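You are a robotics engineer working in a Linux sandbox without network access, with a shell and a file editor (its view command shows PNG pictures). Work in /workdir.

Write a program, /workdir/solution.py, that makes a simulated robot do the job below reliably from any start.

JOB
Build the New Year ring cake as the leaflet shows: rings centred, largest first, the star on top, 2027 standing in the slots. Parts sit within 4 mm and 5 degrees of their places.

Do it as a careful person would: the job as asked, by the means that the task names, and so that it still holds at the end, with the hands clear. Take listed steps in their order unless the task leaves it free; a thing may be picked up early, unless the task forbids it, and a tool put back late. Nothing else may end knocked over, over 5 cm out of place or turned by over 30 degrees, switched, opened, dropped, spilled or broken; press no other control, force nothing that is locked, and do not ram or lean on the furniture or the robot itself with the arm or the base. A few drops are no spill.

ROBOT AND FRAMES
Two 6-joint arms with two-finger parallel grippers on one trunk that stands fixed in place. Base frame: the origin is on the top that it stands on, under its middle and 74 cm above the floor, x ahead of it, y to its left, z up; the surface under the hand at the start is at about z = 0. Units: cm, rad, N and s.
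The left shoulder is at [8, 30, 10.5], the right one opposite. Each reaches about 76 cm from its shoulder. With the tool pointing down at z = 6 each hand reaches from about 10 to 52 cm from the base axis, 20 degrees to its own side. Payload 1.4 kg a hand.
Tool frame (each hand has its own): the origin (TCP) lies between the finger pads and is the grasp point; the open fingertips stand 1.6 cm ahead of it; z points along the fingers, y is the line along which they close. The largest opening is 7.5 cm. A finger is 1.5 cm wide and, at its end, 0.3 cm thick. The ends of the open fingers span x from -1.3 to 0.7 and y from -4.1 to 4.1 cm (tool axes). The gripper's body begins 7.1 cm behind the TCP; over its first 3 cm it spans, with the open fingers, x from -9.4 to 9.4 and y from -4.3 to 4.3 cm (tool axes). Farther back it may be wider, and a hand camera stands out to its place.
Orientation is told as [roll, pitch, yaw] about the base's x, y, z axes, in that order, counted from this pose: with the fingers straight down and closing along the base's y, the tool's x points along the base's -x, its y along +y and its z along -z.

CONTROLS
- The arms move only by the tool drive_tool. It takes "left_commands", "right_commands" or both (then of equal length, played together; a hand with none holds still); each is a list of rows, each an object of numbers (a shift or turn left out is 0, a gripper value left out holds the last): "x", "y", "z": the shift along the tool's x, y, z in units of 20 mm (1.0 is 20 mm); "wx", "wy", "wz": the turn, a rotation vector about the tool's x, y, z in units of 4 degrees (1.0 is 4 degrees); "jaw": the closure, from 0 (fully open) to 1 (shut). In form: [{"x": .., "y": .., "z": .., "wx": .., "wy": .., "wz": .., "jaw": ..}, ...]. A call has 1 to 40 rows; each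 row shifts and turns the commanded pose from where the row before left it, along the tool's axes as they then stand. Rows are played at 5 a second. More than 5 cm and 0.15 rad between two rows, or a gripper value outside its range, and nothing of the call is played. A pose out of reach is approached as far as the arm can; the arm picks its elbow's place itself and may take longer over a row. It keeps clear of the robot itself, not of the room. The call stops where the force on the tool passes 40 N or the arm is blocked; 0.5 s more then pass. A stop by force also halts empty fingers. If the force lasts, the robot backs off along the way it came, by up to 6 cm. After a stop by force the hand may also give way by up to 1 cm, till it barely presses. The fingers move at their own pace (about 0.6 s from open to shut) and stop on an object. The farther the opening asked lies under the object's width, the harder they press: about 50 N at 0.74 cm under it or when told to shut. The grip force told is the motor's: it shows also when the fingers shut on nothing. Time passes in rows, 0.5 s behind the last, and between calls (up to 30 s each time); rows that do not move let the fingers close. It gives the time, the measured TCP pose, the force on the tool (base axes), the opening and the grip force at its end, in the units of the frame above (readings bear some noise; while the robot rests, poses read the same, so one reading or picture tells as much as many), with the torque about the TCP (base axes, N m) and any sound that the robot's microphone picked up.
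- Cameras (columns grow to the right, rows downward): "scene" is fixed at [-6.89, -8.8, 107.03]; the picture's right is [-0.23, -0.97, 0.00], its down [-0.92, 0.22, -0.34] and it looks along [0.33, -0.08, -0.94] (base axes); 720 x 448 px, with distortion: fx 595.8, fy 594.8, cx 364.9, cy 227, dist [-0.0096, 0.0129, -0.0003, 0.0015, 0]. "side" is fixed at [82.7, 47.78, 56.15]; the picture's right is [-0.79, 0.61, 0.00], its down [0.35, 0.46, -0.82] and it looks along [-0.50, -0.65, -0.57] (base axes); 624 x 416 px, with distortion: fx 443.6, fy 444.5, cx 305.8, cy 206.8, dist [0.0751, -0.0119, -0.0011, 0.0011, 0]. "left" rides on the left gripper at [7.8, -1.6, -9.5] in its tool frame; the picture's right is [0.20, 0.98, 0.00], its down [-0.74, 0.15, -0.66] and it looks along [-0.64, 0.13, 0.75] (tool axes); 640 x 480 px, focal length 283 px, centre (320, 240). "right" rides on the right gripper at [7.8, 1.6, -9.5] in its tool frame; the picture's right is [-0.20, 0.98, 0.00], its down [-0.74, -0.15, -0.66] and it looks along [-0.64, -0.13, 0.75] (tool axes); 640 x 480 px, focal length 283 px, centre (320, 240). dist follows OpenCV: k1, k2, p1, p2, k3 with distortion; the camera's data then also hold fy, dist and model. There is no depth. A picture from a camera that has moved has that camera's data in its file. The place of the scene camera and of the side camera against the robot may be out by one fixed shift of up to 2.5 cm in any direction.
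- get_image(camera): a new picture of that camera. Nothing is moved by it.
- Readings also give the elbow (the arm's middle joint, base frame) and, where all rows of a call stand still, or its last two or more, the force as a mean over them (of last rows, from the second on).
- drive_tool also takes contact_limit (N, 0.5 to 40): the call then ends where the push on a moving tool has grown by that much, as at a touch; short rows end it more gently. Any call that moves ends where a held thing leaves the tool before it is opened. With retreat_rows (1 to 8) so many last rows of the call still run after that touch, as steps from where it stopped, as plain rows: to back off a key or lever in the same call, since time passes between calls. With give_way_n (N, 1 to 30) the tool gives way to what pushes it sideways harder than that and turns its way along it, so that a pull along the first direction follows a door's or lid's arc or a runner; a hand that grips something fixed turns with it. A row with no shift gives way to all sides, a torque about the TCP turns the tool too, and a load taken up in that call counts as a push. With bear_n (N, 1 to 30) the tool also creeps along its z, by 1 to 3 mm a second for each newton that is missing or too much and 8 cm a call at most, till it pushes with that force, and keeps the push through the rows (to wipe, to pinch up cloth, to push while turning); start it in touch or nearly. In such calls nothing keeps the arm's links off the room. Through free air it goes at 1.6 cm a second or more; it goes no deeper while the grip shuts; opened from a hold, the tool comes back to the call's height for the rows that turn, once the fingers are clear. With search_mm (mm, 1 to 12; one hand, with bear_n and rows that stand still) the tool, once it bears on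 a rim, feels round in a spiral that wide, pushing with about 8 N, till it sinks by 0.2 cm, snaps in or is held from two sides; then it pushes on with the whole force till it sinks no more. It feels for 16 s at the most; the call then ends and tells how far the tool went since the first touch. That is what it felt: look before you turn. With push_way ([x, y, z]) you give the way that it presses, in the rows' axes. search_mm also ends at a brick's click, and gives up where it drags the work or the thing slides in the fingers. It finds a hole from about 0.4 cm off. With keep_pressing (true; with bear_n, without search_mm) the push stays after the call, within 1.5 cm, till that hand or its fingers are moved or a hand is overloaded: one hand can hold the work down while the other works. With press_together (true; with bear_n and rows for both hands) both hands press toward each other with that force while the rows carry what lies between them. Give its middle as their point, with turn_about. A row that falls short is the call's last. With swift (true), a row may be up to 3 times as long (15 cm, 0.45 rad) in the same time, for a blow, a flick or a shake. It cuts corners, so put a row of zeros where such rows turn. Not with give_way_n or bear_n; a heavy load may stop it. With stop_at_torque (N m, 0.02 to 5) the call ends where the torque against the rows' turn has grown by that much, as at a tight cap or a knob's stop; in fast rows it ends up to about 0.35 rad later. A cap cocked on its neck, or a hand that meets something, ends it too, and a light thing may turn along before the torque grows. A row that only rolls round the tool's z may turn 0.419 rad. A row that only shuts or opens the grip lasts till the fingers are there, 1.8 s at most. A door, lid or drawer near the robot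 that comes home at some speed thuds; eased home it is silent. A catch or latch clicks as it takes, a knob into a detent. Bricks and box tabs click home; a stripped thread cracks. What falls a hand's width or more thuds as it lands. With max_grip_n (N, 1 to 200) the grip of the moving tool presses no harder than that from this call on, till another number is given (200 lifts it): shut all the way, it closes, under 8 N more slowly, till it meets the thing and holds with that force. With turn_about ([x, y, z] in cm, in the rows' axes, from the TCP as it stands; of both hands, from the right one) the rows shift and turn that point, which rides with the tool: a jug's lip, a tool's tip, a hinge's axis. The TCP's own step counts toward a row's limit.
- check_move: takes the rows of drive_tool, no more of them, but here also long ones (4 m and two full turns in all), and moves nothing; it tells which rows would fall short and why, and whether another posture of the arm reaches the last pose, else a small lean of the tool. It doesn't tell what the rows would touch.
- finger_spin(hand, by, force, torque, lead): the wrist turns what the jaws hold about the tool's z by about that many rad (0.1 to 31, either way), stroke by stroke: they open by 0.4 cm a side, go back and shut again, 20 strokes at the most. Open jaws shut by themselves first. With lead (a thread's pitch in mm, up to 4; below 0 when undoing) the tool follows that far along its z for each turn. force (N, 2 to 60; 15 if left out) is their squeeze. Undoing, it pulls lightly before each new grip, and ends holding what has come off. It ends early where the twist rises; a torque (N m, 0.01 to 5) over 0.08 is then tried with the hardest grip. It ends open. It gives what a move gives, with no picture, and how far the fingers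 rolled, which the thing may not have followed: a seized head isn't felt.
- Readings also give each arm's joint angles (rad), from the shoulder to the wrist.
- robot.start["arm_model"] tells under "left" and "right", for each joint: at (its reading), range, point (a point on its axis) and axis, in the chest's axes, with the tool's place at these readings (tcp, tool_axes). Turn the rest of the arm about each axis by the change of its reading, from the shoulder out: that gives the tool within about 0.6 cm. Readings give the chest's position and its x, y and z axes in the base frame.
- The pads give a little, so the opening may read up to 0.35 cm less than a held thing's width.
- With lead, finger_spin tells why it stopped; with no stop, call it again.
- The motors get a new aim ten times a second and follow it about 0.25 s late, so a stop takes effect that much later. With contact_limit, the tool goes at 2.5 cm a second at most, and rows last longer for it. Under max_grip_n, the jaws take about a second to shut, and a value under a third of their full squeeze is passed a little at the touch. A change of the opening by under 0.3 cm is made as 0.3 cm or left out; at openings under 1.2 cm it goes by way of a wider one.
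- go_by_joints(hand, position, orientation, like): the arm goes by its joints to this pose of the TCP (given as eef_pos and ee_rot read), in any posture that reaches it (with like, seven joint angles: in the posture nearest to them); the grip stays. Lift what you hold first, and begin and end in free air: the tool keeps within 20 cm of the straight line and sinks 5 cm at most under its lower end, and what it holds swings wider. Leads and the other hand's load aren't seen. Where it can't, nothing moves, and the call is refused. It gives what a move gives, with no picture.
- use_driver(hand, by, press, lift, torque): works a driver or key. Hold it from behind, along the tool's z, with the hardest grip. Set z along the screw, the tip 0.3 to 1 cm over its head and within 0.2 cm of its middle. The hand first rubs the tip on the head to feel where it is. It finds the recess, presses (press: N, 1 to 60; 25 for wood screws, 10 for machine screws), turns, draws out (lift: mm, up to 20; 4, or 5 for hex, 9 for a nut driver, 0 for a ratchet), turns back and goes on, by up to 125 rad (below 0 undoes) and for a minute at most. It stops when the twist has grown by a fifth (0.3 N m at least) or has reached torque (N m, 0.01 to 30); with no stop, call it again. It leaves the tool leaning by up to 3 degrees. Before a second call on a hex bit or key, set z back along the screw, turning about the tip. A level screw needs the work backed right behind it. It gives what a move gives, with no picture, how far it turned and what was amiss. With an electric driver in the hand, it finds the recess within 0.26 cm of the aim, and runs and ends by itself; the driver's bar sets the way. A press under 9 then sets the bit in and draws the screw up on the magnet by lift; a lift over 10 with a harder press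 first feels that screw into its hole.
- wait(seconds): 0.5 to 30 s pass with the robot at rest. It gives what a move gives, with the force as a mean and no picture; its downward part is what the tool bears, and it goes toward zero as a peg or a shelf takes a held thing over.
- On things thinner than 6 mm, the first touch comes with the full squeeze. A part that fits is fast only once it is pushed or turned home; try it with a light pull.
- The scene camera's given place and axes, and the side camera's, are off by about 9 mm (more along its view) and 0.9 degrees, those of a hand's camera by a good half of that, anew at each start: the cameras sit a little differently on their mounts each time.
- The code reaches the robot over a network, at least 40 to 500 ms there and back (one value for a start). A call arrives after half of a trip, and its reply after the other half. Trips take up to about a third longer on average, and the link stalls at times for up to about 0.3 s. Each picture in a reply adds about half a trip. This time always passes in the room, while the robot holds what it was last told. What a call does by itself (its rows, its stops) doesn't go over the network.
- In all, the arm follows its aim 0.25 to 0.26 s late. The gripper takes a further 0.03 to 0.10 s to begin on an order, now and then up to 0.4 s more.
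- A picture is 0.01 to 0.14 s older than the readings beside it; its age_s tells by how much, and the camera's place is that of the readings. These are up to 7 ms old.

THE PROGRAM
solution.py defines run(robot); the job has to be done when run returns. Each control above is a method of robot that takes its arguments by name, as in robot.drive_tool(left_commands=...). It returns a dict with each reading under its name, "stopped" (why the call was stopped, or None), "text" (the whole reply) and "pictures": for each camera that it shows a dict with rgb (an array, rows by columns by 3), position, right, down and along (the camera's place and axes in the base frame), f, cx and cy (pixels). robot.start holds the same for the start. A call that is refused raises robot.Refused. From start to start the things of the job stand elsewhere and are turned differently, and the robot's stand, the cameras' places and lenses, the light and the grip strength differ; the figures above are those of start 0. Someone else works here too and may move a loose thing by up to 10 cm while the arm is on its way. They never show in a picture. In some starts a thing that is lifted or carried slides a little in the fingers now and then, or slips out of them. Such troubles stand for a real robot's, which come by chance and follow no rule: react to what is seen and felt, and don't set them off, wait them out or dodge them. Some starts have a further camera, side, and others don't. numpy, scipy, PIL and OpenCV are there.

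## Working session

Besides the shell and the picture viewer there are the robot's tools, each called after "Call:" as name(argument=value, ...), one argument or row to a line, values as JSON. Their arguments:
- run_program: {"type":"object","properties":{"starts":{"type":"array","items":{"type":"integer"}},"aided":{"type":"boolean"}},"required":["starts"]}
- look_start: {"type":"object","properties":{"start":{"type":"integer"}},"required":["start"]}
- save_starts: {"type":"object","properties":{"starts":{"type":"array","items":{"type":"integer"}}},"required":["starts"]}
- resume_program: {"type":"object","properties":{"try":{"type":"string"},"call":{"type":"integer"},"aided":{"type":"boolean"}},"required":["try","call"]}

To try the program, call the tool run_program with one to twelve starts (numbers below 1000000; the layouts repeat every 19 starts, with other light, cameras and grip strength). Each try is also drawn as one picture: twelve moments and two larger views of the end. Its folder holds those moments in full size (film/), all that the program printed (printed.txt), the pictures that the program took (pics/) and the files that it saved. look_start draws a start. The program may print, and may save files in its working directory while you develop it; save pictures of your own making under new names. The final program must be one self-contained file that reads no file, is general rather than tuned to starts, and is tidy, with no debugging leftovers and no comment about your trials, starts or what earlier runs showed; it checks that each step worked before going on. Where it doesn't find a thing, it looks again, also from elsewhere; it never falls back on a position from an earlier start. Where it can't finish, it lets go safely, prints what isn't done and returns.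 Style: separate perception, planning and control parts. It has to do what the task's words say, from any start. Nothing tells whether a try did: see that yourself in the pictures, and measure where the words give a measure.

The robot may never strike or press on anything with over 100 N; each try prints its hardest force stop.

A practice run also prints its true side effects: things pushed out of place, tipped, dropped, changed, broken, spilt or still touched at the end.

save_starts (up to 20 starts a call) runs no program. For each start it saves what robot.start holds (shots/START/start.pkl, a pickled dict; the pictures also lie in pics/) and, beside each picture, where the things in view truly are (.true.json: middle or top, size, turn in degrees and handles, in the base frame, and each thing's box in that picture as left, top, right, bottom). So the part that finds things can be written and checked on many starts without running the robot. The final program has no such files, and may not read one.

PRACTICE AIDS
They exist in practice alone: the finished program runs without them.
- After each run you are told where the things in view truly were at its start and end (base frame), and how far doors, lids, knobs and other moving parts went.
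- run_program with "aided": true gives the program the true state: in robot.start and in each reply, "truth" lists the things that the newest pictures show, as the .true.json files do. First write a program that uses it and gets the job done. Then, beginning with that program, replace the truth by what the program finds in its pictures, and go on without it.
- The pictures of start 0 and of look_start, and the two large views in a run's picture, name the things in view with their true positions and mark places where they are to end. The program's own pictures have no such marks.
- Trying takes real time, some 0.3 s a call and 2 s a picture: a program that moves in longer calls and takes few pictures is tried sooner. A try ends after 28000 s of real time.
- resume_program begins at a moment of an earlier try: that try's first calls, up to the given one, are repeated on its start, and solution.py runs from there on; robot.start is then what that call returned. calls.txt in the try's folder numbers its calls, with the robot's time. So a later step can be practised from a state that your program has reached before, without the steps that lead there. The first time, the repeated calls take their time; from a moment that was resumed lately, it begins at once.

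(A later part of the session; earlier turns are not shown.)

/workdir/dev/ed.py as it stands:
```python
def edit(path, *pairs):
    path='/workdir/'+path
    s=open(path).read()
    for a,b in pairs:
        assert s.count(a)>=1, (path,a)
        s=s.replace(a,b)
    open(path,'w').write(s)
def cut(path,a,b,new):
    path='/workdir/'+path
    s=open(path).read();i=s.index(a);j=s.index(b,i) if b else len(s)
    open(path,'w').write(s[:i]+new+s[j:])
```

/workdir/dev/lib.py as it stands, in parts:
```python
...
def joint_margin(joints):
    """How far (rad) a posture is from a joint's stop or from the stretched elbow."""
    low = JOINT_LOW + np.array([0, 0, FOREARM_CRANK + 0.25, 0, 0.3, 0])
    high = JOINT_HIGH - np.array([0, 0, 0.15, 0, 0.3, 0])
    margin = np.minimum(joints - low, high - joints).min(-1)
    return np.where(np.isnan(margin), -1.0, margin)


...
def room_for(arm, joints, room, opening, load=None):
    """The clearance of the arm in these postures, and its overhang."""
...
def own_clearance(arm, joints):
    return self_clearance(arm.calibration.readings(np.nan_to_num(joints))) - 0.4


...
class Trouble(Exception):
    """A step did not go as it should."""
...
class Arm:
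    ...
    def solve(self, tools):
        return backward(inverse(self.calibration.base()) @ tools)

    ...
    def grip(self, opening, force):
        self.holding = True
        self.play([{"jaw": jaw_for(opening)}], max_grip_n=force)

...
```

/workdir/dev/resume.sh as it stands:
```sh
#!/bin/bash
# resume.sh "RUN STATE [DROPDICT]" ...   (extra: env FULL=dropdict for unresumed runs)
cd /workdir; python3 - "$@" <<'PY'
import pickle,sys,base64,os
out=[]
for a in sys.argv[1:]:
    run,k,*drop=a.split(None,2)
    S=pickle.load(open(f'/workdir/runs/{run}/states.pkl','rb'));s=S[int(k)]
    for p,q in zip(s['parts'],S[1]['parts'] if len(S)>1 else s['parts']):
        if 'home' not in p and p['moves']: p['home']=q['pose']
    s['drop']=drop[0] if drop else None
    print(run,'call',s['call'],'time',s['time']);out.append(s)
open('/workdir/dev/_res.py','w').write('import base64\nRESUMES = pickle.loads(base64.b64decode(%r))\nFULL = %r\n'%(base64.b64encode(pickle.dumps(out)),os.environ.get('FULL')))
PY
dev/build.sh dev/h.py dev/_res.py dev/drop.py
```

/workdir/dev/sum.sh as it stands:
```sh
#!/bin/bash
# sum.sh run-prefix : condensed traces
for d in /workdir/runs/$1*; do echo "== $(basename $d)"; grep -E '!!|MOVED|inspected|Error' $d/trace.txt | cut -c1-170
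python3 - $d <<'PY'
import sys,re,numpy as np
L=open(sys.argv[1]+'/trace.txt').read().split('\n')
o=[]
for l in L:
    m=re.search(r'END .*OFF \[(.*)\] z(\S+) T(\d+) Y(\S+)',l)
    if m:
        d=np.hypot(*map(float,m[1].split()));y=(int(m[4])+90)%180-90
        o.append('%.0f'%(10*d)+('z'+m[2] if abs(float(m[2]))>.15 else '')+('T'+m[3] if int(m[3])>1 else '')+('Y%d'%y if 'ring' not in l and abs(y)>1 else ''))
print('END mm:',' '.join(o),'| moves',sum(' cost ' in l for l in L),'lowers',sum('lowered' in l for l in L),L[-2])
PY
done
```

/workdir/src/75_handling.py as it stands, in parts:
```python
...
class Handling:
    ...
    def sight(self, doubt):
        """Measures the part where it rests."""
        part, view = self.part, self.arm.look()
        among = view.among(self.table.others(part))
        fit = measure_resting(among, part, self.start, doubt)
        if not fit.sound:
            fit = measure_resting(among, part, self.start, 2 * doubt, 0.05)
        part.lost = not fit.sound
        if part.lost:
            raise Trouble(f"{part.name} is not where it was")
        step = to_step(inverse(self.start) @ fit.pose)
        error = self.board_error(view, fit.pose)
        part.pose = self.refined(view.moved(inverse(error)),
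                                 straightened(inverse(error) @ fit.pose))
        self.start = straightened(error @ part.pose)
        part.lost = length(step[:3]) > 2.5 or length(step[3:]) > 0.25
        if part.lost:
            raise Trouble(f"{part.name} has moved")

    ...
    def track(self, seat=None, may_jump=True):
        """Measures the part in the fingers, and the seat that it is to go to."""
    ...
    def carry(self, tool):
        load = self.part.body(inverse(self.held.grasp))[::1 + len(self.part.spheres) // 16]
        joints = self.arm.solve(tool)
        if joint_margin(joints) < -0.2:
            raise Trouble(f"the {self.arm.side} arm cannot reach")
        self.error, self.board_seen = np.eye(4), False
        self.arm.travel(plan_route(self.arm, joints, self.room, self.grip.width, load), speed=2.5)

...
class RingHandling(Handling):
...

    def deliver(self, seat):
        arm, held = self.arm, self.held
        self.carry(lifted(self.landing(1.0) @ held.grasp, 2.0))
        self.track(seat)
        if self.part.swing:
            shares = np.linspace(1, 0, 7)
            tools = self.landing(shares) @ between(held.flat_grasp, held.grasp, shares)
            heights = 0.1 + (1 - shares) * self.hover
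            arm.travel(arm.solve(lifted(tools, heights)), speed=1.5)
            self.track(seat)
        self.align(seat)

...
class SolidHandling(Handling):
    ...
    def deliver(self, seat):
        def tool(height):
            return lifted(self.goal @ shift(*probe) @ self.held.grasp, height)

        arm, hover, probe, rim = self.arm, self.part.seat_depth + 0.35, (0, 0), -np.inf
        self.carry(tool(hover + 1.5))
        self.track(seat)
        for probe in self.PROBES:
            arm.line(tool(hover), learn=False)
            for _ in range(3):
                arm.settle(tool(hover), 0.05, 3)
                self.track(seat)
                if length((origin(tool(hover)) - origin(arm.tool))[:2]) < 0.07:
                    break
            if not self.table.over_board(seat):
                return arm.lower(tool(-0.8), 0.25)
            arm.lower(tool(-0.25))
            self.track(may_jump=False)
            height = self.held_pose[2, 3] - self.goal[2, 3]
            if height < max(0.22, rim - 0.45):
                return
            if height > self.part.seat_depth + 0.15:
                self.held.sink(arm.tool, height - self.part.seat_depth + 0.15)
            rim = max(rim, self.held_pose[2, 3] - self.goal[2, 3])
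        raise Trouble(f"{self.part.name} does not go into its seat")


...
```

```bash
cd /workdir/dev && python3 - <<'E'
from ed import *
edit('/workdir/src/75_handling.py',
('''        self.carry(tool(hover + 1.5))
        self.track(seat)
        for probe in self.PROBES:
''','''        self.check_room(tool(0.0))
        self.carry(tool(hover + 1.5))
        self.track(seat)
        self.check_room(tool(0.0))
        for probe in self.PROBES:
'''),
('''    def deliver(self, seat):
        def tool(height):
''','''    def check_room(self, tool):
        """Makes sure that the hand has room with the part as it has come to sit in it."""
        joints = self.arm.solve(tool)
        clearance, _ = room_for(self.arm, joints, self.room, self.grip.width)
        if joint_margin(joints) < -0.2 or min(clearance, own_clearance(self.arm, joints)) < -1.0:
            raise Trouble(f"{self.part.name} sits too far askew in the fingers")

    def deliver(self, seat):
        def tool(height):
'''))
edit('/workdir/src/80_builder.py',
('''        if part.lost:
            return False
        aside''','''        if part.lost or self.table.board is None:
            return False
        aside'''))
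E
cd /workdir; dev/resume.sh; cat dev/drop.py; tail -qn1 runs/04*/trace.txt
```

```text
# practice only: lets parts fall on purpose, to exercise the recovery
_rng = {}
_carry = Handling.carry
def carry(self, tool):
    p = self.part; r = _rng.setdefault('r', np.random.default_rng(DROP['seed']))
    if getattr(p, 'drops', 0) < DROP.get('each', 1) and r.random() < DROP.get(type(p).__name__, 0) and getattr(p, 'level', 9) >= DROP.get('level', 0):
        p.drops = getattr(p, 'drops', 0) + 1; CUR['drop'] = r.uniform(*DROP.get('span', (0.15, 0.95)))
    _carry(self, tool)
Handling.carry = carry
_play = Arm.play
def play(self, rows, **options):
    share = CUR.pop('drop', None)
    if share is None: return _play(self, rows, **options)
    k = int(share * (len(rows) - 2)); n = len(rows); rows = [dict(r) for r in rows[:k + 2]]; rows[k]['jaw'] = jaw_for(self.opening + 1.0)
    _play(self, rows, max_grip_n=200.0); self.holding = False; self.anchor(self.readings)
    self.note(self.robot.wait(seconds=1.0)); t = true_of(CUR['part'])
    tr('   DROPPED in row %d/%d at' % (k, n), origin(self.tool), t and (t['centre'], t['yaw'], t['tilt']))
    raise Trouble('let fall')
Arm.play = play
 793 cpu 45
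1042 cpu 165
1030 cpu 196
 588 cpu 3
1153 cpu 164
1755 cpu 278
  50 cpu 4
  55 cpu 4
  55 cpu 5
 398 cpu 57
 357 cpu 48
 326 cpu 51
 976 cpu 77
2027 cpu 164
Traceback (most recent call last):
  File "<stdin>", line 2, in <module>
  File "/workdir/dev/ed.py", line 3, in edit
    s=open(path).read()
      ~~~~^^^^^^
FileNotFoundError: [Errno 2] No such file or directory: '/workdir//workdir/src/75_handling.py'
```

```bash
cd /workdir/dev && cat ed.py && python3 - <<'E'
from ed import *
edit('src/75_handling.py',
('''        self.carry(tool(hover + 1.5))
        self.track(seat)
        for probe in self.PROBES:
''','''        self.check_room(tool(0.0))
        self.carry(tool(hover + 1.5))
        self.track(seat)
        self.check_room(tool(0.0))
        for probe in self.PROBES:
'''),
('''    def deliver(self, seat):
        def tool(height):
''','''    def check_room(self, tool):
        """Makes sure that the hand has room with the part as it has come to sit in it."""
        joints = self.arm.solve(tool)
        clearance, _ = room_for(self.arm, joints, self.room, self.grip.width)
        if joint_margin(joints) < -0.2 or min(clearance, own_clearance(self.arm, joints)) < -1.0:
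            raise Trouble(f"{self.part.name} sits too far askew in the fingers")

    def deliver(self, seat):
        def tool(height):
'''))
edit('src/80_builder.py',
('''        if part.lost:
            return False
        aside''','''        if part.lost or self.table.board is None:
            return False
        aside'''))
E
cd /workdir; dev/resume.sh; grep -c check_room solution.py
```

```text
def edit(path, *pairs):
    path='/workdir/'+path
    s=open(path).read()
    for a,b in pairs:
        assert s.count(a)>=1, (path,a)
        s=s.replace(a,b)
    open(path,'w').write(s)
def cut(path,a,b,new):
    path='/workdir/'+path
    s=open(path).read();i=s.index(a);j=s.index(b,i) if b else len(s)
    open(path,'w').write(s[:i]+new+s[j:])
3
```

Call:
run_program(
  starts=[211,215,219,220,223,226,210,222],
  aided=true,
)

```text
start 211: the program ran to its end; ended at 1604 s after 958 calls; force stops 0; side effects: none; picture: runs/049_start211/film.png
truly, at the start (base frame, cm): slate cake board middle [36.5, 3.8, 1.0], turned -91.0 degrees; almond ring middle [22.3, 38.5, 1.1], turned -89.0 degrees; almond ring middle [49.9, -35.0, 1.1], turned -96.0 degrees; almond ring middle [38.9, 27.4, 1.1], turned -89.0 degrees; almond ring middle [37.8, -21.1, 1.1], turned -96.0 degrees; almond ring middle [30.8, -35.1, 1.1], turned -96.0 degrees; almond ring middle [41.5, 42.3, 1.1], turned -89.0 degrees; almond ring middle [22.3, 38.5, 1.1], turned -89.0 degrees; almond ring middle [49.9, -35.0, 1.1], turned -96.0 degrees; almond ring middle [38.9, 27.4, 1.1], turned -89.0 degrees; almond ring middle [37.8, -21.1, 1.1], turned -96.0 degrees; chocolate star topper middle [19.0, 23.4, 3.9], turned -89.0 degrees; chocolate figure two middle [15.9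, 6.7, 3.7], turned -105.0 degrees; chocolate figure zero middle [12.8, -4.9, 3.7], turned -105.0 degrees; chocolate figure two middle [14.3, 0.9, 3.7], turned -105.0 degrees; chocolate figure seven middle [17.4, 12.4, 3.7], turned -105.0 degrees
truly, at the end (base frame, cm): slate cake board middle [36.5, 3.8, 1.0], turned -91.0 degrees; almond ring middle [39.0, 3.9, 1.9], turned -165.0 degrees; almond ring middle [39.0, 3.5, 3.3], turned -37.0 degrees; almond ring middle [38.9, 3.8, 4.7], turned -100.0 degrees; almond ring middle [38.9, 3.7, 6.1], turned -70.0 degrees; almond ring middle [38.9, 3.8, 7.5], turned -54.0 degrees; almond ring middle [39.0, 3.6, 8.9], turned -154.0 degrees; almond ring middle [39.0, 3.7, 10.3], turned -76.0 degrees; almond ring middle [39.1, 3.8, 11.7], turned -62.0 degrees; almond ring middle [38.8, 3.9, 13.1], turned -106.0 degrees; almond ring middle [38.9, 3.7, 14.5], turned -77.0 degrees; chocolate star topper middle [38.9, 3.6, 17.6], turned -90.0 degrees; chocolate figure two middle [26.2, 1.6, 4.1], turned -92.0 degrees; chocolate figure zero middle [26.3, 6.5, 4.1], turned -92.0 degrees; chocolate figure two middle [26.5, 11.7, 4.1], turned -91.0 degrees; chocolate figure seven middle [26.1, -3.4, 4.1], turned -91.0 degrees
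Trouble: a figure 0 has moved
Trouble: a figure 0 has moved
Trouble: a figure 2 is not where it was
The cake is built.

start 215: the program ran to its end; ended at 911 s after 562 calls; force stops 0; side effects: none; picture: runs/049_start215/film.png
truly, at the start (base frame, cm): slate cake board middle [36.5, -26.0, 1.0], turned -90.0 degrees; almond ring middle [24.5, 8.5, 1.1], turned -92.0 degrees; almond ring middle [46.8, -66.1, 1.1], turned -104.0 degrees; almond ring middle [40.4, -3.6, 1.1], turned -92.0 degrees; almond ring middle [36.7, -50.7, 1.1], turned -104.0 degrees; almond ring middle [27.8, -63.6, 1.1], turned -104.0 degrees; almond ring middle [43.9, 11.1, 1.1], turned -92.0 degrees; almond ring middle [24.5, 8.5, 1.1], turned -92.0 degrees; almond ring middle [46.8, -66.1, 1.1], turned -104.0 degrees; almond ring middle [40.4, -3.6, 1.1], turned -92.0 degrees; almond ring middle [36.7, -50.7, 1.1], turned -104.0 degrees; chocolate star topper middle [20.2, -6.3, 3.9], turned -92.0 degrees; chocolate figure two middle [19.4, -23.7, 3.7], turned -97.0 degrees; chocolate figure zero middle [17.9, -35.7, 3.7], turned -97.0 degrees; chocolate figure two middle [18.7, -29.7, 3.7], turned -97.0 degrees; chocolate figure seven middle [20.1, -17.8, 3.7], turned -97.0 degrees
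truly, at the end (base frame, cm): slate cake board middle [36.5, -26.0, 1.0], turned -90.0 degrees; almond ring middle [38.9, -25.9, 1.9], turned -157.0 degrees; almond ring middle [39.1, -26.0, 3.3], turned -77.0 degrees; almond ring middle [39.1, -25.9, 4.7], turned -107.0 degrees; almond ring middle [39.0, -25.9, 6.1], turned -67.0 degrees; almond ring middle [39.1, -26.0, 7.5], turned -41.0 degrees; almond ring middle [39.0, -26.0, 8.9], turned -133.0 degrees; almond ring middle [39.1, -25.8, 10.3], turned -120.0 degrees; almond ring middle [39.1, -25.9, 11.7], turned -87.0 degrees; almond ring middle [39.1, -26.0, 13.1], turned -105.0 degrees; almond ring middle [39.1, -26.0, 14.5], turned -74.0 degrees; chocolate star topper middle [39.1, -26.0, 17.6], turned -90.0 degrees; chocolate figure two middle [26.2, -28.5, 4.1], turned -90.0 degrees; chocolate figure zero middle [26.3, -23.4, 4.1], turned -90.0 degrees; chocolate figure two middle [26.3, -18.4, 4.1], turned -90.0 degrees; chocolate figure seven middle [26.2, -33.6, 4.1], turned -90.0 degrees
The cake is built.

start 219: the program ran to its end; ended at 1202 s after 496 calls; force stops 0; side effects: rc ring7 broken; picture: runs/049_start219/film.png
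truly, at the start (base frame, cm): slate cake board middle [36.2, -26.0, 1.0], turned -94.0 degrees; almond ring middle [24.1, 8.4, 1.1], turned -92.0 degrees; almond ring middle [46.3, -63.5, 1.1], turned -87.0 degrees; almond ring middle [40.1, -3.5, 1.1], turned -92.0 degrees; almond ring middle [32.3, -51.7, 1.1], turned -87.0 degrees; almond ring middle [27.5, -66.6, 1.1], turned -87.0 degrees; almond ring middle [43.5, 11.2, 1.1], turned -92.0 degrees; almond ring middle [24.1, 8.4, 1.1], turned -92.0 degrees; almond ring middle [46.3, -63.5, 1.1], turned -87.0 degrees; almond ring middle [40.1, -3.5, 1.1], turned -92.0 degrees; almond ring middle [32.3, -51.7, 1.1], turned -87.0 degrees; chocolate star topper middle [20.0, -6.5, 3.9], turned -92.0 degrees; chocolate figure two middle [18.1, -22.5, 3.7], turned -97.0 degrees; chocolate figure zero middle [16.7, -34.5, 3.7], turned -97.0 degrees; chocolate figure two middle [17.4, -28.5, 3.7], turned -97.0 degrees; chocolate figure seven middle [18.8, -16.7, 3.7], turned -97.0 degrees
truly, at the end (base frame, cm): slate cake board middle [36.2, -26.0, 1.0], turned -94.0 degrees; almond ring middle [38.8, -26.1, 1.9], turned -162.0 degrees; almond ring middle [38.6, -26.3, 3.3], turned -29.0 degrees; almond ring middle [38.9, -26.1, 4.7], turned -111.0 degrees; almond ring middle [38.7, -26.2, 6.1], turned -58.0 degrees; almond ring middle [38.7, -26.2, 7.5], turned -20.0 degrees; almond ring middle [38.8, -26.2, 8.9], turned -138.0 degrees; almond ring middle [38.8, -26.2, 10.3], turned -128.0 degrees; almond ring middle [38.8, -27.1, 11.7], turned -86.0 degrees; almond ring middle [40.1, -3.5, 1.1], turned -92.0 degrees; almond ring middle [32.3, -51.7, 1.1], turned -87.0 degrees; chocolate star topper middle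 [20.0, -6.5, 3.9], turned -92.0 degrees; chocolate figure two middle [18.1, -22.5, 3.7], turned -97.0 degrees; chocolate figure zero middle [16.7, -34.5, 3.7], turned -97.0 degrees; chocolate figure two middle [17.4, -28.5, 3.7], turned -97.0 degrees; chocolate figure seven middle [18.8, -16.7, 3.7], turned -97.0 degrees
Trouble: the right arm cannot reach
Trouble: the right arm cannot reach
Trouble: the 7.6 cm ring is not where it was
Trouble: the 10.0 cm ring is nowhere to be seen
Giving up: the 10.0 cm ring is nowhere to be seen
Not in place: the 10.0 cm ring, the 8.8 cm ring, the 7.6 cm ring, the 6.4 cm ring, the 5.2 cm ring, the star, a figure 2, a figure 0, a figure 2, a figure 7.

start 220: the program ran to its end; ended at 1353 s after 771 calls; force stops 0; side effects: none; picture: runs/049_start220/film.png
truly, at the start (base frame, cm): slate cake board middle [38.2, 4.7, 1.0], turned -90.0 degrees; almond ring middle [24.3, 38.9, 1.1], turned -92.0 degrees; almond ring middle [43.5, -35.8, 1.1], turned -100.0 degrees; almond ring middle [40.3, 26.9, 1.1], turned -92.0 degrees; almond ring middle [32.3, -21.2, 1.1], turned -100.0 degrees; almond ring middle [24.4, -34.7, 1.1], turned -100.0 degrees; almond ring middle [43.7, 41.6, 1.1], turned -92.0 degrees; almond ring middle [24.3, 38.9, 1.1], turned -92.0 degrees; almond ring middle [43.5, -35.8, 1.1], turned -100.0 degrees; almond ring middle [40.3, 26.9, 1.1], turned -92.0 degrees; almond ring middle [32.3, -21.2, 1.1], turned -100.0 degrees; chocolate star topper middle [20.2, 24.0, 3.9], turned -92.0 degrees; chocolate figure two middle [15.8, 6.6, 3.7], turned -116.0 degrees; chocolate figure zero middle [10.6, -4.3, 3.7], turned -116.0 degrees; chocolate figure two middle [13.2, 1.2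, 3.7], turned -116.0 degrees; chocolate figure seven middle [18.4, 11.9, 3.7], turned -116.0 degrees
truly, at the end (base frame, cm): slate cake board middle [38.2, 4.7, 1.0], turned -90.0 degrees; almond ring middle [40.9, 4.6, 1.9], turned -167.0 degrees; almond ring middle [40.5, 4.7, 3.3], turned -30.0 degrees; almond ring middle [40.8, 4.7, 4.7], turned -135.0 degrees; almond ring middle [40.7, 4.6, 6.1], turned -80.0 degrees; almond ring middle [40.8, 4.8, 7.5], turned -30.0 degrees; almond ring middle [40.8, 4.6, 8.9], turned -152.0 degrees; almond ring middle [40.7, 4.4, 10.3], turned -116.0 degrees; almond ring middle [40.7, 4.7, 11.7], turned -61.0 degrees; almond ring middle [40.9, 4.7, 13.1], turned -103.0 degrees; almond ring middle [40.7, 4.7, 14.5], turned -73.0 degrees; chocolate star topper middle [40.7, 4.6, 17.6], turned -91.0 degrees; chocolate figure two middle [28.0, 2.2, 4.1], turned -90.0 degrees; chocolate figure zero middle [28.0, 7.2, 4.1], turned -90.0 degrees; chocolate figure two middle [27.9, 12.1, 4.1], turned -90.0 degrees; chocolate figure seven middle [28.0, -2.8, 4.1], turned -89.0 degrees
The cake is built.

start 223: the program ran to its end; ended at 1102 s after 643 calls; force stops 0; side effects: none; picture: runs/049_start223/film.png
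truly, at the start (base frame, cm): slate cake board middle [35.7, -26.4, 1.0], turned -91.0 degrees; almond ring middle [24.8, 8.8, 1.1], turned -89.0 degrees; almond ring middle [42.0, -65.6, 1.1], turned -104.0 degrees; almond ring middle [41.2, -2.5, 1.1], turned -89.0 degrees; almond ring middle [31.8, -50.2, 1.1], turned -104.0 degrees; almond ring middle [23.0, -63.2, 1.1], turned -104.0 degrees; almond ring middle [44.0, 12.3, 1.1], turned -89.0 degrees; almond ring middle [24.8, 8.8, 1.1], turned -89.0 degrees; almond ring middle [42.0, -65.6, 1.1], turned -104.0 degrees; almond ring middle [41.2, -2.5, 1.1], turned -89.0 degrees; almond ring middle [31.8, -50.2, 1.1], turned -104.0 degrees; chocolate star topper middle [21.3, -6.3, 3.9], turned -89.0 degrees; chocolate figure two middle [14.8, -23.2, 3.7], turned -88.0 degrees; chocolate figure zero middle [15.1, -35.2, 3.7], turned -88.0 degrees; chocolate figure two middle [14.9, -29.2, 3.7], turned -88.0 degrees; chocolate figure seven middle [14.6, -17.3, 3.7], turned -88.0 degrees
truly, at the end (base frame, cm): slate cake board middle [35.7, -26.4, 1.0], turned -91.0 degrees; almond ring middle [38.2, -26.4, 1.9], turned -152.0 degrees; almond ring middle [38.2, -26.4, 3.3], turned -48.0 degrees; almond ring middle [38.3, -26.5, 4.7], turned -106.0 degrees; almond ring middle [38.3, -26.5, 6.1], turned -45.0 degrees; almond ring middle [38.3, -26.6, 7.5], turned -31.0 degrees; almond ring middle [38.2, -26.3, 8.9], turned -145.0 degrees; almond ring middle [38.2, -26.4, 10.3], turned -120.0 degrees; almond ring middle [38.2, -26.4, 11.7], turned -90.0 degrees; almond ring middle [38.3, -26.4, 13.1], turned -106.0 degrees; almond ring middle [38.2, -26.4, 14.5], turned -76.0 degrees; chocolate star topper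 middle [38.2, -26.4, 17.6], turned -91.0 degrees; chocolate figure two middle [25.6, -18.6, 4.1], turned -91.0 degrees; chocolate figure zero middle [25.5, -23.7, 4.1], turned -91.0 degrees; chocolate figure two middle [25.4, -28.6, 4.1], turned -91.0 degrees; chocolate figure seven middle [25.2, -33.8, 4.1], turned -91.0 degrees
Trouble: the right arm was stopped: stopped in row 2 (right hand): the held thing left the tool; the commanded pose is now the measured one
The cake is built.

start 226: the program ran to its end; ended at 1716 s after 813 calls; force stops 0; side effects: none; picture: runs/049_start226/film.png
truly, at the start (base frame, cm): slate cake board middle [40.6, -20.5, 1.0], turned -91.0 degrees; almond ring middle [21.2, 13.0, 1.1], turned -89.0 degrees; almond ring middle [46.6, -58.6, 1.1], turned -94.0 degrees; almond ring middle [37.8, 1.9, 1.1], turned -89.0 degrees; almond ring middle [34.0, -45.2, 1.1], turned -94.0 degrees; almond ring middle [27.5, -59.5, 1.1], turned -94.0 degrees; almond ring middle [40.5, 16.7, 1.1], turned -89.0 degrees; almond ring middle [21.2, 13.0, 1.1], turned -89.0 degrees; almond ring middle [46.6, -58.6, 1.1], turned -94.0 degrees; almond ring middle [37.8, 1.9, 1.1], turned -89.0 degrees; almond ring middle [34.0, -45.2, 1.1], turned -94.0 degrees; chocolate star topper middle [17.8, -2.0, 3.9], turned -89.0 degrees; chocolate figure two middle [21.3, -17.4, 3.7], turned -84.0 degrees; chocolate figure zero middle [22.5, -29.4, 3.7], turned -84.0 degrees; chocolate figure two middle [21.9, -23.4, 3.7], turned -84.0 degrees; chocolate figure seven middle [20.7, -11.5, 3.7], turned -84.0 degrees
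truly, at the end (base frame, cm): slate cake board middle [40.6, -20.5, 1.0], turned -91.0 degrees; almond ring middle [43.0, -20.5, 1.9], turned -161.0 degrees; almond ring middle [43.3, -20.6, 3.3], turned -12.0 degrees; almond ring middle [43.2, -20.2, 4.7], turned -121.0 degrees; almond ring middle [43.0, -20.5, 6.1], turned -56.0 degrees; almond ring middle [43.1, -20.5, 7.5], turned -7.0 degrees; almond ring middle [43.0, -20.4, 8.9], turned -136.0 degrees; almond ring middle [43.2, -20.5, 10.3], turned -122.0 degrees; almond ring middle [43.1, -20.5, 11.7], turned -62.0 degrees; almond ring middle [43.3, -20.5, 13.1], turned -106.0 degrees; almond ring middle [43.2, -20.6, 14.5], turned -60.0 degrees; chocolate star topper middle [43.2, -20.6, 17.6], turned -93.0 degrees; chocolate figure two middle [30.5, -12.8, 4.1], turned -91.0 degrees; chocolate figure zero middle [30.4, -17.9, 4.1], turned -91.0 degrees; chocolate figure two middle [30.3, -22.8, 4.1], turned -91.0 degrees; chocolate figure seven middle [30.2, -27.9, 4.1], turned -91.0 degrees
Trouble: the right arm was stopped: stopped in row 1 (right hand): the held thing left the tool; the commanded pose is now the measured one
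Trouble: the right arm was stopped: stopped in row 9 (right hand): the held thing left the tool; the commanded pose is now the measured one
Trouble: the right arm was stopped: stopped in row 1 (right hand): the held thing left the tool; the commanded pose is now the measured one
Trouble: the 14.8 cm ring is not in the fingers
Trouble: the 14.8 cm ring is not in the fingers
Trouble: the 14.8 cm ring is not in the fingers
The cake is built.

start 210: the program ran to its end; ended at 1150 s after 587 calls; force stops 0; side effects: none; picture: runs/049_start210/film.png
truly, at the start (base frame, cm): slate cake board middle [40.4, -20.8, 1.0], turned -93.0 degrees; almond ring middle [23.5, 13.7, 1.1], turned -91.0 degrees; almond ring middle [44.8, -60.0, 1.1], turned -95.0 degrees; almond ring middle [39.5, 1.8, 1.1], turned -91.0 degrees; almond ring middle [32.3, -46.5, 1.1], turned -95.0 degrees; almond ring middle [25.7, -60.7, 1.1], turned -95.0 degrees; almond ring middle [42.9, 16.5, 1.1], turned -91.0 degrees; almond ring middle [23.5, 13.7, 1.1], turned -91.0 degrees; almond ring middle [44.8, -60.0, 1.1], turned -95.0 degrees; almond ring middle [39.5, 1.8, 1.1], turned -91.0 degrees; almond ring middle [32.3, -46.5, 1.1], turned -95.0 degrees; chocolate star topper middle [19.5, -1.2, 3.9], turned -91.0 degrees; chocolate figure two middle [19.8, -17.6, 3.7], turned -93.0 degrees; chocolate figure zero middle [19.1, -29.6, 3.7], turned -93.0 degrees; chocolate figure two middle [19.5, -23.6, 3.7], turned -93.0 degrees; chocolate figure seven middle [20.1, -11.7, 3.7], turned -93.0 degrees
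truly, at the end (base frame, cm): slate cake board middle [40.4, -20.8, 1.0], turned -93.0 degrees; almond ring middle [42.8, -20.9, 1.9], turned -146.0 degrees; almond ring middle [43.0, -21.1, 3.3], turned -33.0 degrees; almond ring middle [42.8, -20.8, 4.7], turned -139.0 degrees; almond ring middle [43.0, -21.0, 6.1], turned -55.0 degrees; almond ring middle [42.9, -21.0, 7.5], turned -9.0 degrees; almond ring middle [42.9, -20.9, 8.9], turned -133.0 degrees; almond ring middle [42.9, -20.9, 10.3], turned -122.0 degrees; almond ring middle [42.8, -20.9, 11.7], turned -63.0 degrees; almond ring middle [42.9, -20.8, 13.1], turned -108.0 degrees; almond ring middle [42.9, -20.9, 14.5], turned -63.0 degrees; chocolate star topper middle [42.9, -20.8, 17.6], turned -93.0 degrees; chocolate figure two middle [30.1, -22.8, 4.1], turned -93.0 degrees; chocolate figure zero middle [30.4, -17.8, 4.1], turned -93.0 degrees; chocolate figure two middle [30.6, -12.7, 4.1], turned -93.0 degrees; chocolate figure seven middle [29.8, -27.9, 4.1], turned -93.0 degrees
The cake is built.

start 222: the program ran to its end; ended at 1751 s after 799 calls; force stops 0; side effects: none; picture: runs/049_start222/film.png
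truly, at the start (base frame, cm): slate cake board middle [41.5, -21.0, 1.0], turned -90.0 degrees; almond ring middle [27.9, 13.3, 1.1], turned -89.0 degrees; almond ring middle [50.9, -60.6, 1.1], turned -98.0 degrees; almond ring middle [44.5, 2.2, 1.1], turned -89.0 degrees; almond ring middle [39.3, -46.4, 1.1], turned -98.0 degrees; almond ring middle [31.8, -60.2, 1.1], turned -98.0 degrees; almond ring middle [47.1, 17.0, 1.1], turned -89.0 degrees; almond ring middle [27.9, 13.3, 1.1], turned -89.0 degrees; almond ring middle [50.9, -60.6, 1.1], turned -98.0 degrees; almond ring middle [44.5, 2.2, 1.1], turned -89.0 degrees; almond ring middle [39.3, -46.4, 1.1], turned -98.0 degrees; chocolate star topper middle [24.6, -1.8, 3.9], turned -89.0 degrees; chocolate figure two middle [18.8, -17.7, 3.7], turned -92.0 degrees; chocolate figure zero middle [18.4, -29.7, 3.7], turned -92.0 degrees; chocolate figure two middle [18.6, -23.7, 3.7], turned -92.0 degrees; chocolate figure seven middle [18.9, -11.8, 3.7], turned -92.0 degrees
truly, at the end (base frame, cm): slate cake board middle [41.5, -21.0, 1.0], turned -90.0 degrees; almond ring middle [43.9, -20.7, 1.9], turned -154.0 degrees; almond ring middle [44.2, -21.0, 3.3], turned -33.0 degrees; almond ring middle [44.1, -21.1, 4.7], turned -92.0 degrees; almond ring middle [44.1, -21.1, 6.1], turned -67.0 degrees; almond ring middle [44.0, -21.1, 7.5], turned -38.0 degrees; almond ring middle [44.1, -21.0, 8.9], turned -103.0 degrees; almond ring middle [44.0, -21.0, 10.3], turned -121.0 degrees; almond ring middle [44.0, -20.9, 11.7], turned -73.0 degrees; almond ring middle [44.0, -20.9, 13.1], turned -104.0 degrees; almond ring middle [43.9, -20.8, 14.5], turned -60.0 degrees; chocolate star topper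 middle [43.9, -20.9, 17.6], turned -94.0 degrees; chocolate figure two middle [31.3, -23.5, 4.1], turned -90.0 degrees; chocolate figure zero middle [31.3, -18.5, 4.1], turned -91.0 degrees; chocolate figure two middle [31.2, -13.4, 4.1], turned -90.0 degrees; chocolate figure seven middle [31.2, -28.6, 4.1], turned -90.0 degrees
Trouble: the right arm was stopped: stopped in row 15 (right hand): the held thing left the tool; the commanded pose is now the measured one
Trouble: the right arm was stopped: stopped in row 2 (right hand): the held thing left the tool; the commanded pose is now the measured one
Trouble: the 16.0 cm ring is nowhere to be seen
Trouble: the right arm was stopped: stopped in row 23 (right hand): the held thing left the tool; the commanded pose is now the measured one
Trouble: the right arm was stopped: stopped in row 2 (right hand): the held thing left the tool; the commanded pose is now the measured one
Trouble: the right arm cannot reach
The cake is built.
```

```bash
cd /workdir; dev/sum.sh 049
```

```text
== 049_start210
1125    inspected #174 16.0:0.11 14.8:0.13 13.6:0.21 12.4:0.03 11.2:0.03 10.0:0.09 8.8:0.04 7.6:0.15 6.4:0.18 5.2:0.15 star:0.14 2:0.18 0:0.16 2:0.09 7:0.16
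1148 !! The cake is built.
END mm: 1 2 2 1 1 0 0 1 1 0 1 1 1 1 1 | moves 16 lowers 22 1149 cpu 144
== 049_start211
 540    inspected #82 16.0:0.17 14.8:0.19 13.6:0.11 12.4:0.06
 958    ** MOVED almond ring5.2 [39.1, 4.0, 14.5] -77.0 -> [39.1, 3.7, 14.5] -77.0 tilt 0
1059 !! Trouble: a figure 0 has moved
1161 !! Trouble: a figure 0 has moved
1232    ** MOVED two1 [14.3, 1.0, 3.7] -105.0 -> [14.2, 0.7, 3.7] -105.0 tilt 0
1367 !! Trouble: a figure 2 is not where it was
1482    inspected #245 16.0:0.17 14.8:0.23 13.6:0.13 12.4:0.15 11.2:0.13 10.0:0.14 8.8:0.09 7.6:0.07 6.4:0.39 5.2:0.19 star:0.11 2:0.11 0:0.26 2:0.04 7:0.10
1583    inspected #271 16.0:0.17 14.8:0.23 13.6:0.13 12.4:0.15 11.2:0.12 10.0:0.14 8.8:0.08 7.6:0.08 6.4:0.33 5.2:0.26 star:0.14 2:0.12 0:0.19 2:0.04 7:0.13
1603 !! The cake is built.
END mm: 1 3 1 1 1 2 1 1 2 1 2 2 0 1 1 | moves 23 lowers 36 1604 cpu 270
== 049_start215
 895    inspected #170 16.0:0.18 14.8:0.06 13.6:0.15 12.4:0.21 11.2:0.11 10.0:0.08 8.8:0.22 7.6:0.26 6.4:0.23 5.2:0.21 star:0.04 2:0.00 0:0.08 2:0.08 7:0.17
 909 !! The cake is built.
END mm: 1 1 1 1 1 0 2 1 1 1 1 1 1 1 1 | moves 16 lowers 22  910 cpu 111
== 049_start219
 235 !! Trouble: the right arm cannot reach
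 299    inspected #50 16.0:0.22 14.8:0.13
 625 !! Trouble: the right arm cannot reach
 678 !! Trouble: the 7.6 cm ring is not where it was
 701    inspected #124 16.0:0.20 14.8:0.10 13.6:0.22 12.4:0.08 11.2:0.05 10.0:LOST 8.8:LOST 7.6:LOST
 935 !! Trouble: the 10.0 cm ring is nowhere to be seen
 968    inspected #147 16.0:0.21 14.8:0.11 13.6:0.25 12.4:0.08 11.2:0.05 10.0:LOST 8.8:LOST 7.6:1.07
1183 !! Giving up: the 10.0 cm ring is nowhere to be seen
1201 !! Not in place: the 10.0 cm ring, the 8.8 cm ring, the 7.6 cm ring, the 6.4 cm ring, the 5.2 cm ring, the star, a figure 2, a figure 0, a figure 2, a figure 7.
END mm: 1 2 2 0 0 1 1 9 227z-12.0 263z-13.4 271z-13.8Y2 96z-0.4Y-3 151z-0.4Y-3 84z-0.4Y-3 174z-0.4Y-3 | moves 12 lowers 12 1202 cpu 282
== 049_start220
1016    ** MOVED almond ring5.2 [40.9, 4.6, 14.5] -74.0 -> [40.9, 4.9, 14.5] -75.0 tilt 0
1336    inspected #220 16.0:0.13 14.8:0.28 13.6:0.04 12.4:0.29 11.2:0.36 10.0:0.06 8.8:0.22 7.6:0.38 6.4:0.09 5.2:0.26 star:0.09 2:0.07 0:0.12 2:0.05 7:0.03
1352 !! The cake is built.
END mm: 2 2 1 1 1 1 3 0 2 0 1 1 1 1 1 | moves 20 lowers 28 1353 cpu 126
== 049_start222
 243 !! Trouble: the right arm was stopped: stopped in row 15 (right hand): the held thing left the tool; the commanded pose is now the measured one
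 268    inspected #37 16.0:0.75
 347    ** MOVED almond ring16.0 [44.0, -21.0, 1.9] -155.0 -> [43.7, -20.3, 1.9] -154.0 tilt 0
 350    ** MOVED almond ring16.0 [43.6, -20.3, 1.9] -154.0 -> [44.1, -20.5, 1.9] -154.0 tilt 0
 352    ** MOVED almond ring16.0 [44.1, -20.5, 1.9] -154.0 -> [44.3, -20.7, 1.9] -154.0 tilt 0
 357 !! Trouble: the right arm was stopped: stopped in row 2 (right hand): the held thing left the tool; the commanded pose is now the measured one
 382    inspected #54 16.0:LOST 14.8:LOST
 625 !! Trouble: the 16.0 cm ring is nowhere to be seen
 643    inspected #75 16.0:LOST 14.8:0.10
 708    inspected #81 16.0:0.45 14.8:0.09
 761 !! Trouble: the right arm was stopped: stopped in row 23 (right hand): the held thing left the tool; the commanded pose is now the measured one
 771    inspected #88 16.0:0.41
 907    inspected #108 16.0:0.34 14.8:0.10
 971 !! Trouble: the right arm was stopped: stopped in row 2 (right hand): the held thing left the tool; the commanded pose is now the measured one
 997    inspected #120 16.0:0.32 14.8:0.15 13.6:LOST
1029    inspected #124 16.0:0.33 14.8:0.14 13.6:0.20
1180 !! Trouble: the right arm cannot reach
1731    inspected #251 16.0:0.33 14.8:0.11 13.6:0.28 12.4:0.16 11.2:0.15 10.0:0.09 8.8:0.11 7.6:0.25 6.4:0.30 5.2:0.37 star:0.13 2:0.05 0:0.13 2:0.03 7:0.15
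1750 !! The cake is built.
END mm: 3 2 1 1 1 1 0 1 1 2 1Y-4 1 1 1 1 | moves 20 lowers 28 1751 cpu 291
== 049_start223
 501 !! Trouble: the right arm was stopped: stopped in row 2 (right hand): the held thing left the tool; the commanded pose is now the measured one
 525    inspected #83 16.0:0.07 14.8:0.05 13.6:0.19 12.4:0.09 11.2:LOST 10.0:LOST
 618    inspected #92 16.0:0.07 14.8:0.05 13.6:0.19 12.4:0.10 11.2:0.19 10.0:0.20
1088    inspected #191 16.0:0.08 14.8:0.06 13.6:0.17 12.4:0.07 11.2:0.33 10.0:0.22 8.8:0.07 7.6:0.05 6.4:0.12 5.2:0.14 star:0.15 2:0.05 0:0.08 2:0.18 7:0.26
1100 !! The cake is built.
END mm: 0 0 1 1 2 1 0 0 1 0 0 1 0 1 1 | moves 15 lowers 25 1102 cpu 187
== 049_start226
 342 !! Trouble: the right arm was stopped: stopped in row 1 (right hand): the held thing left the tool; the commanded pose is now the measured one
 364    inspected #53 16.0:LOST 14.8:LOST
 546    inspected #69 16.0:0.81 14.8:0.03
 591    ** MOVED almond ring7.6 [46.6, -58.6, 1.1] -94.0 -> [46.3, -59.0, 1.1] -95.0 tilt 0
 596 !! Trouble: the right arm was stopped: stopped in row 9 (right hand): the held thing left the tool; the commanded pose is now the measured one
 639 !! Trouble: the right arm was stopped: stopped in row 1 (right hand): the held thing left the tool; the commanded pose is now the measured one
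 650    inspected #80 16.0:0.08
 689 !! Trouble: the 14.8 cm ring is not in the fingers
 732    ** MOVED almond ring7.6 [46.4, -58.9, 1.1] -95.0 -> [46.4, -59.3, 1.1] -95.0 tilt 0
 746 !! Trouble: the 14.8 cm ring is not in the fingers
 787    ** MOVED almond ring7.6 [46.4, -59.3, 1.1] -95.0 -> [46.3, -59.9, 1.1] -96.0 tilt 0
 802 !! Trouble: the 14.8 cm ring is not in the fingers
1620    inspected #226 16.0:0.12 14.8:0.19 13.6:0.42 12.4:0.15 11.2:0.25 10.0:0.36 8.8:0.14 7.6:0.19 6.4:0.10 5.2:0.21 star:0.34 2:0.01 0:0.10 2:0.01 7:0.16
1660    inspected #233 16.0:0.12 14.8:0.18 13.6:0.40 12.4:0.13 11.2:0.17 10.0:0.34 8.8:0.13 7.6:0.15 6.4:0.10 5.2:0.28 star:0.34 2:0.02 0:0.11 2:0.01 7:0.20
1700    inspected #240 16.0:0.12 14.8:0.18 13.6:0.42 12.4:0.13 11.2:0.21 10.0:0.35 8.8:0.11 7.6:0.18 6.4:0.08 5.2:0.21 star:0.32 2:0.04 0:0.10 2:0.03 7:0.21
1714 !! The cake is built.
END mm: 1 2 4 1 0 2 1 0 2 1 1Y-2 0 1 0 1 | moves 25 lowers 35 1716 cpu 231
```

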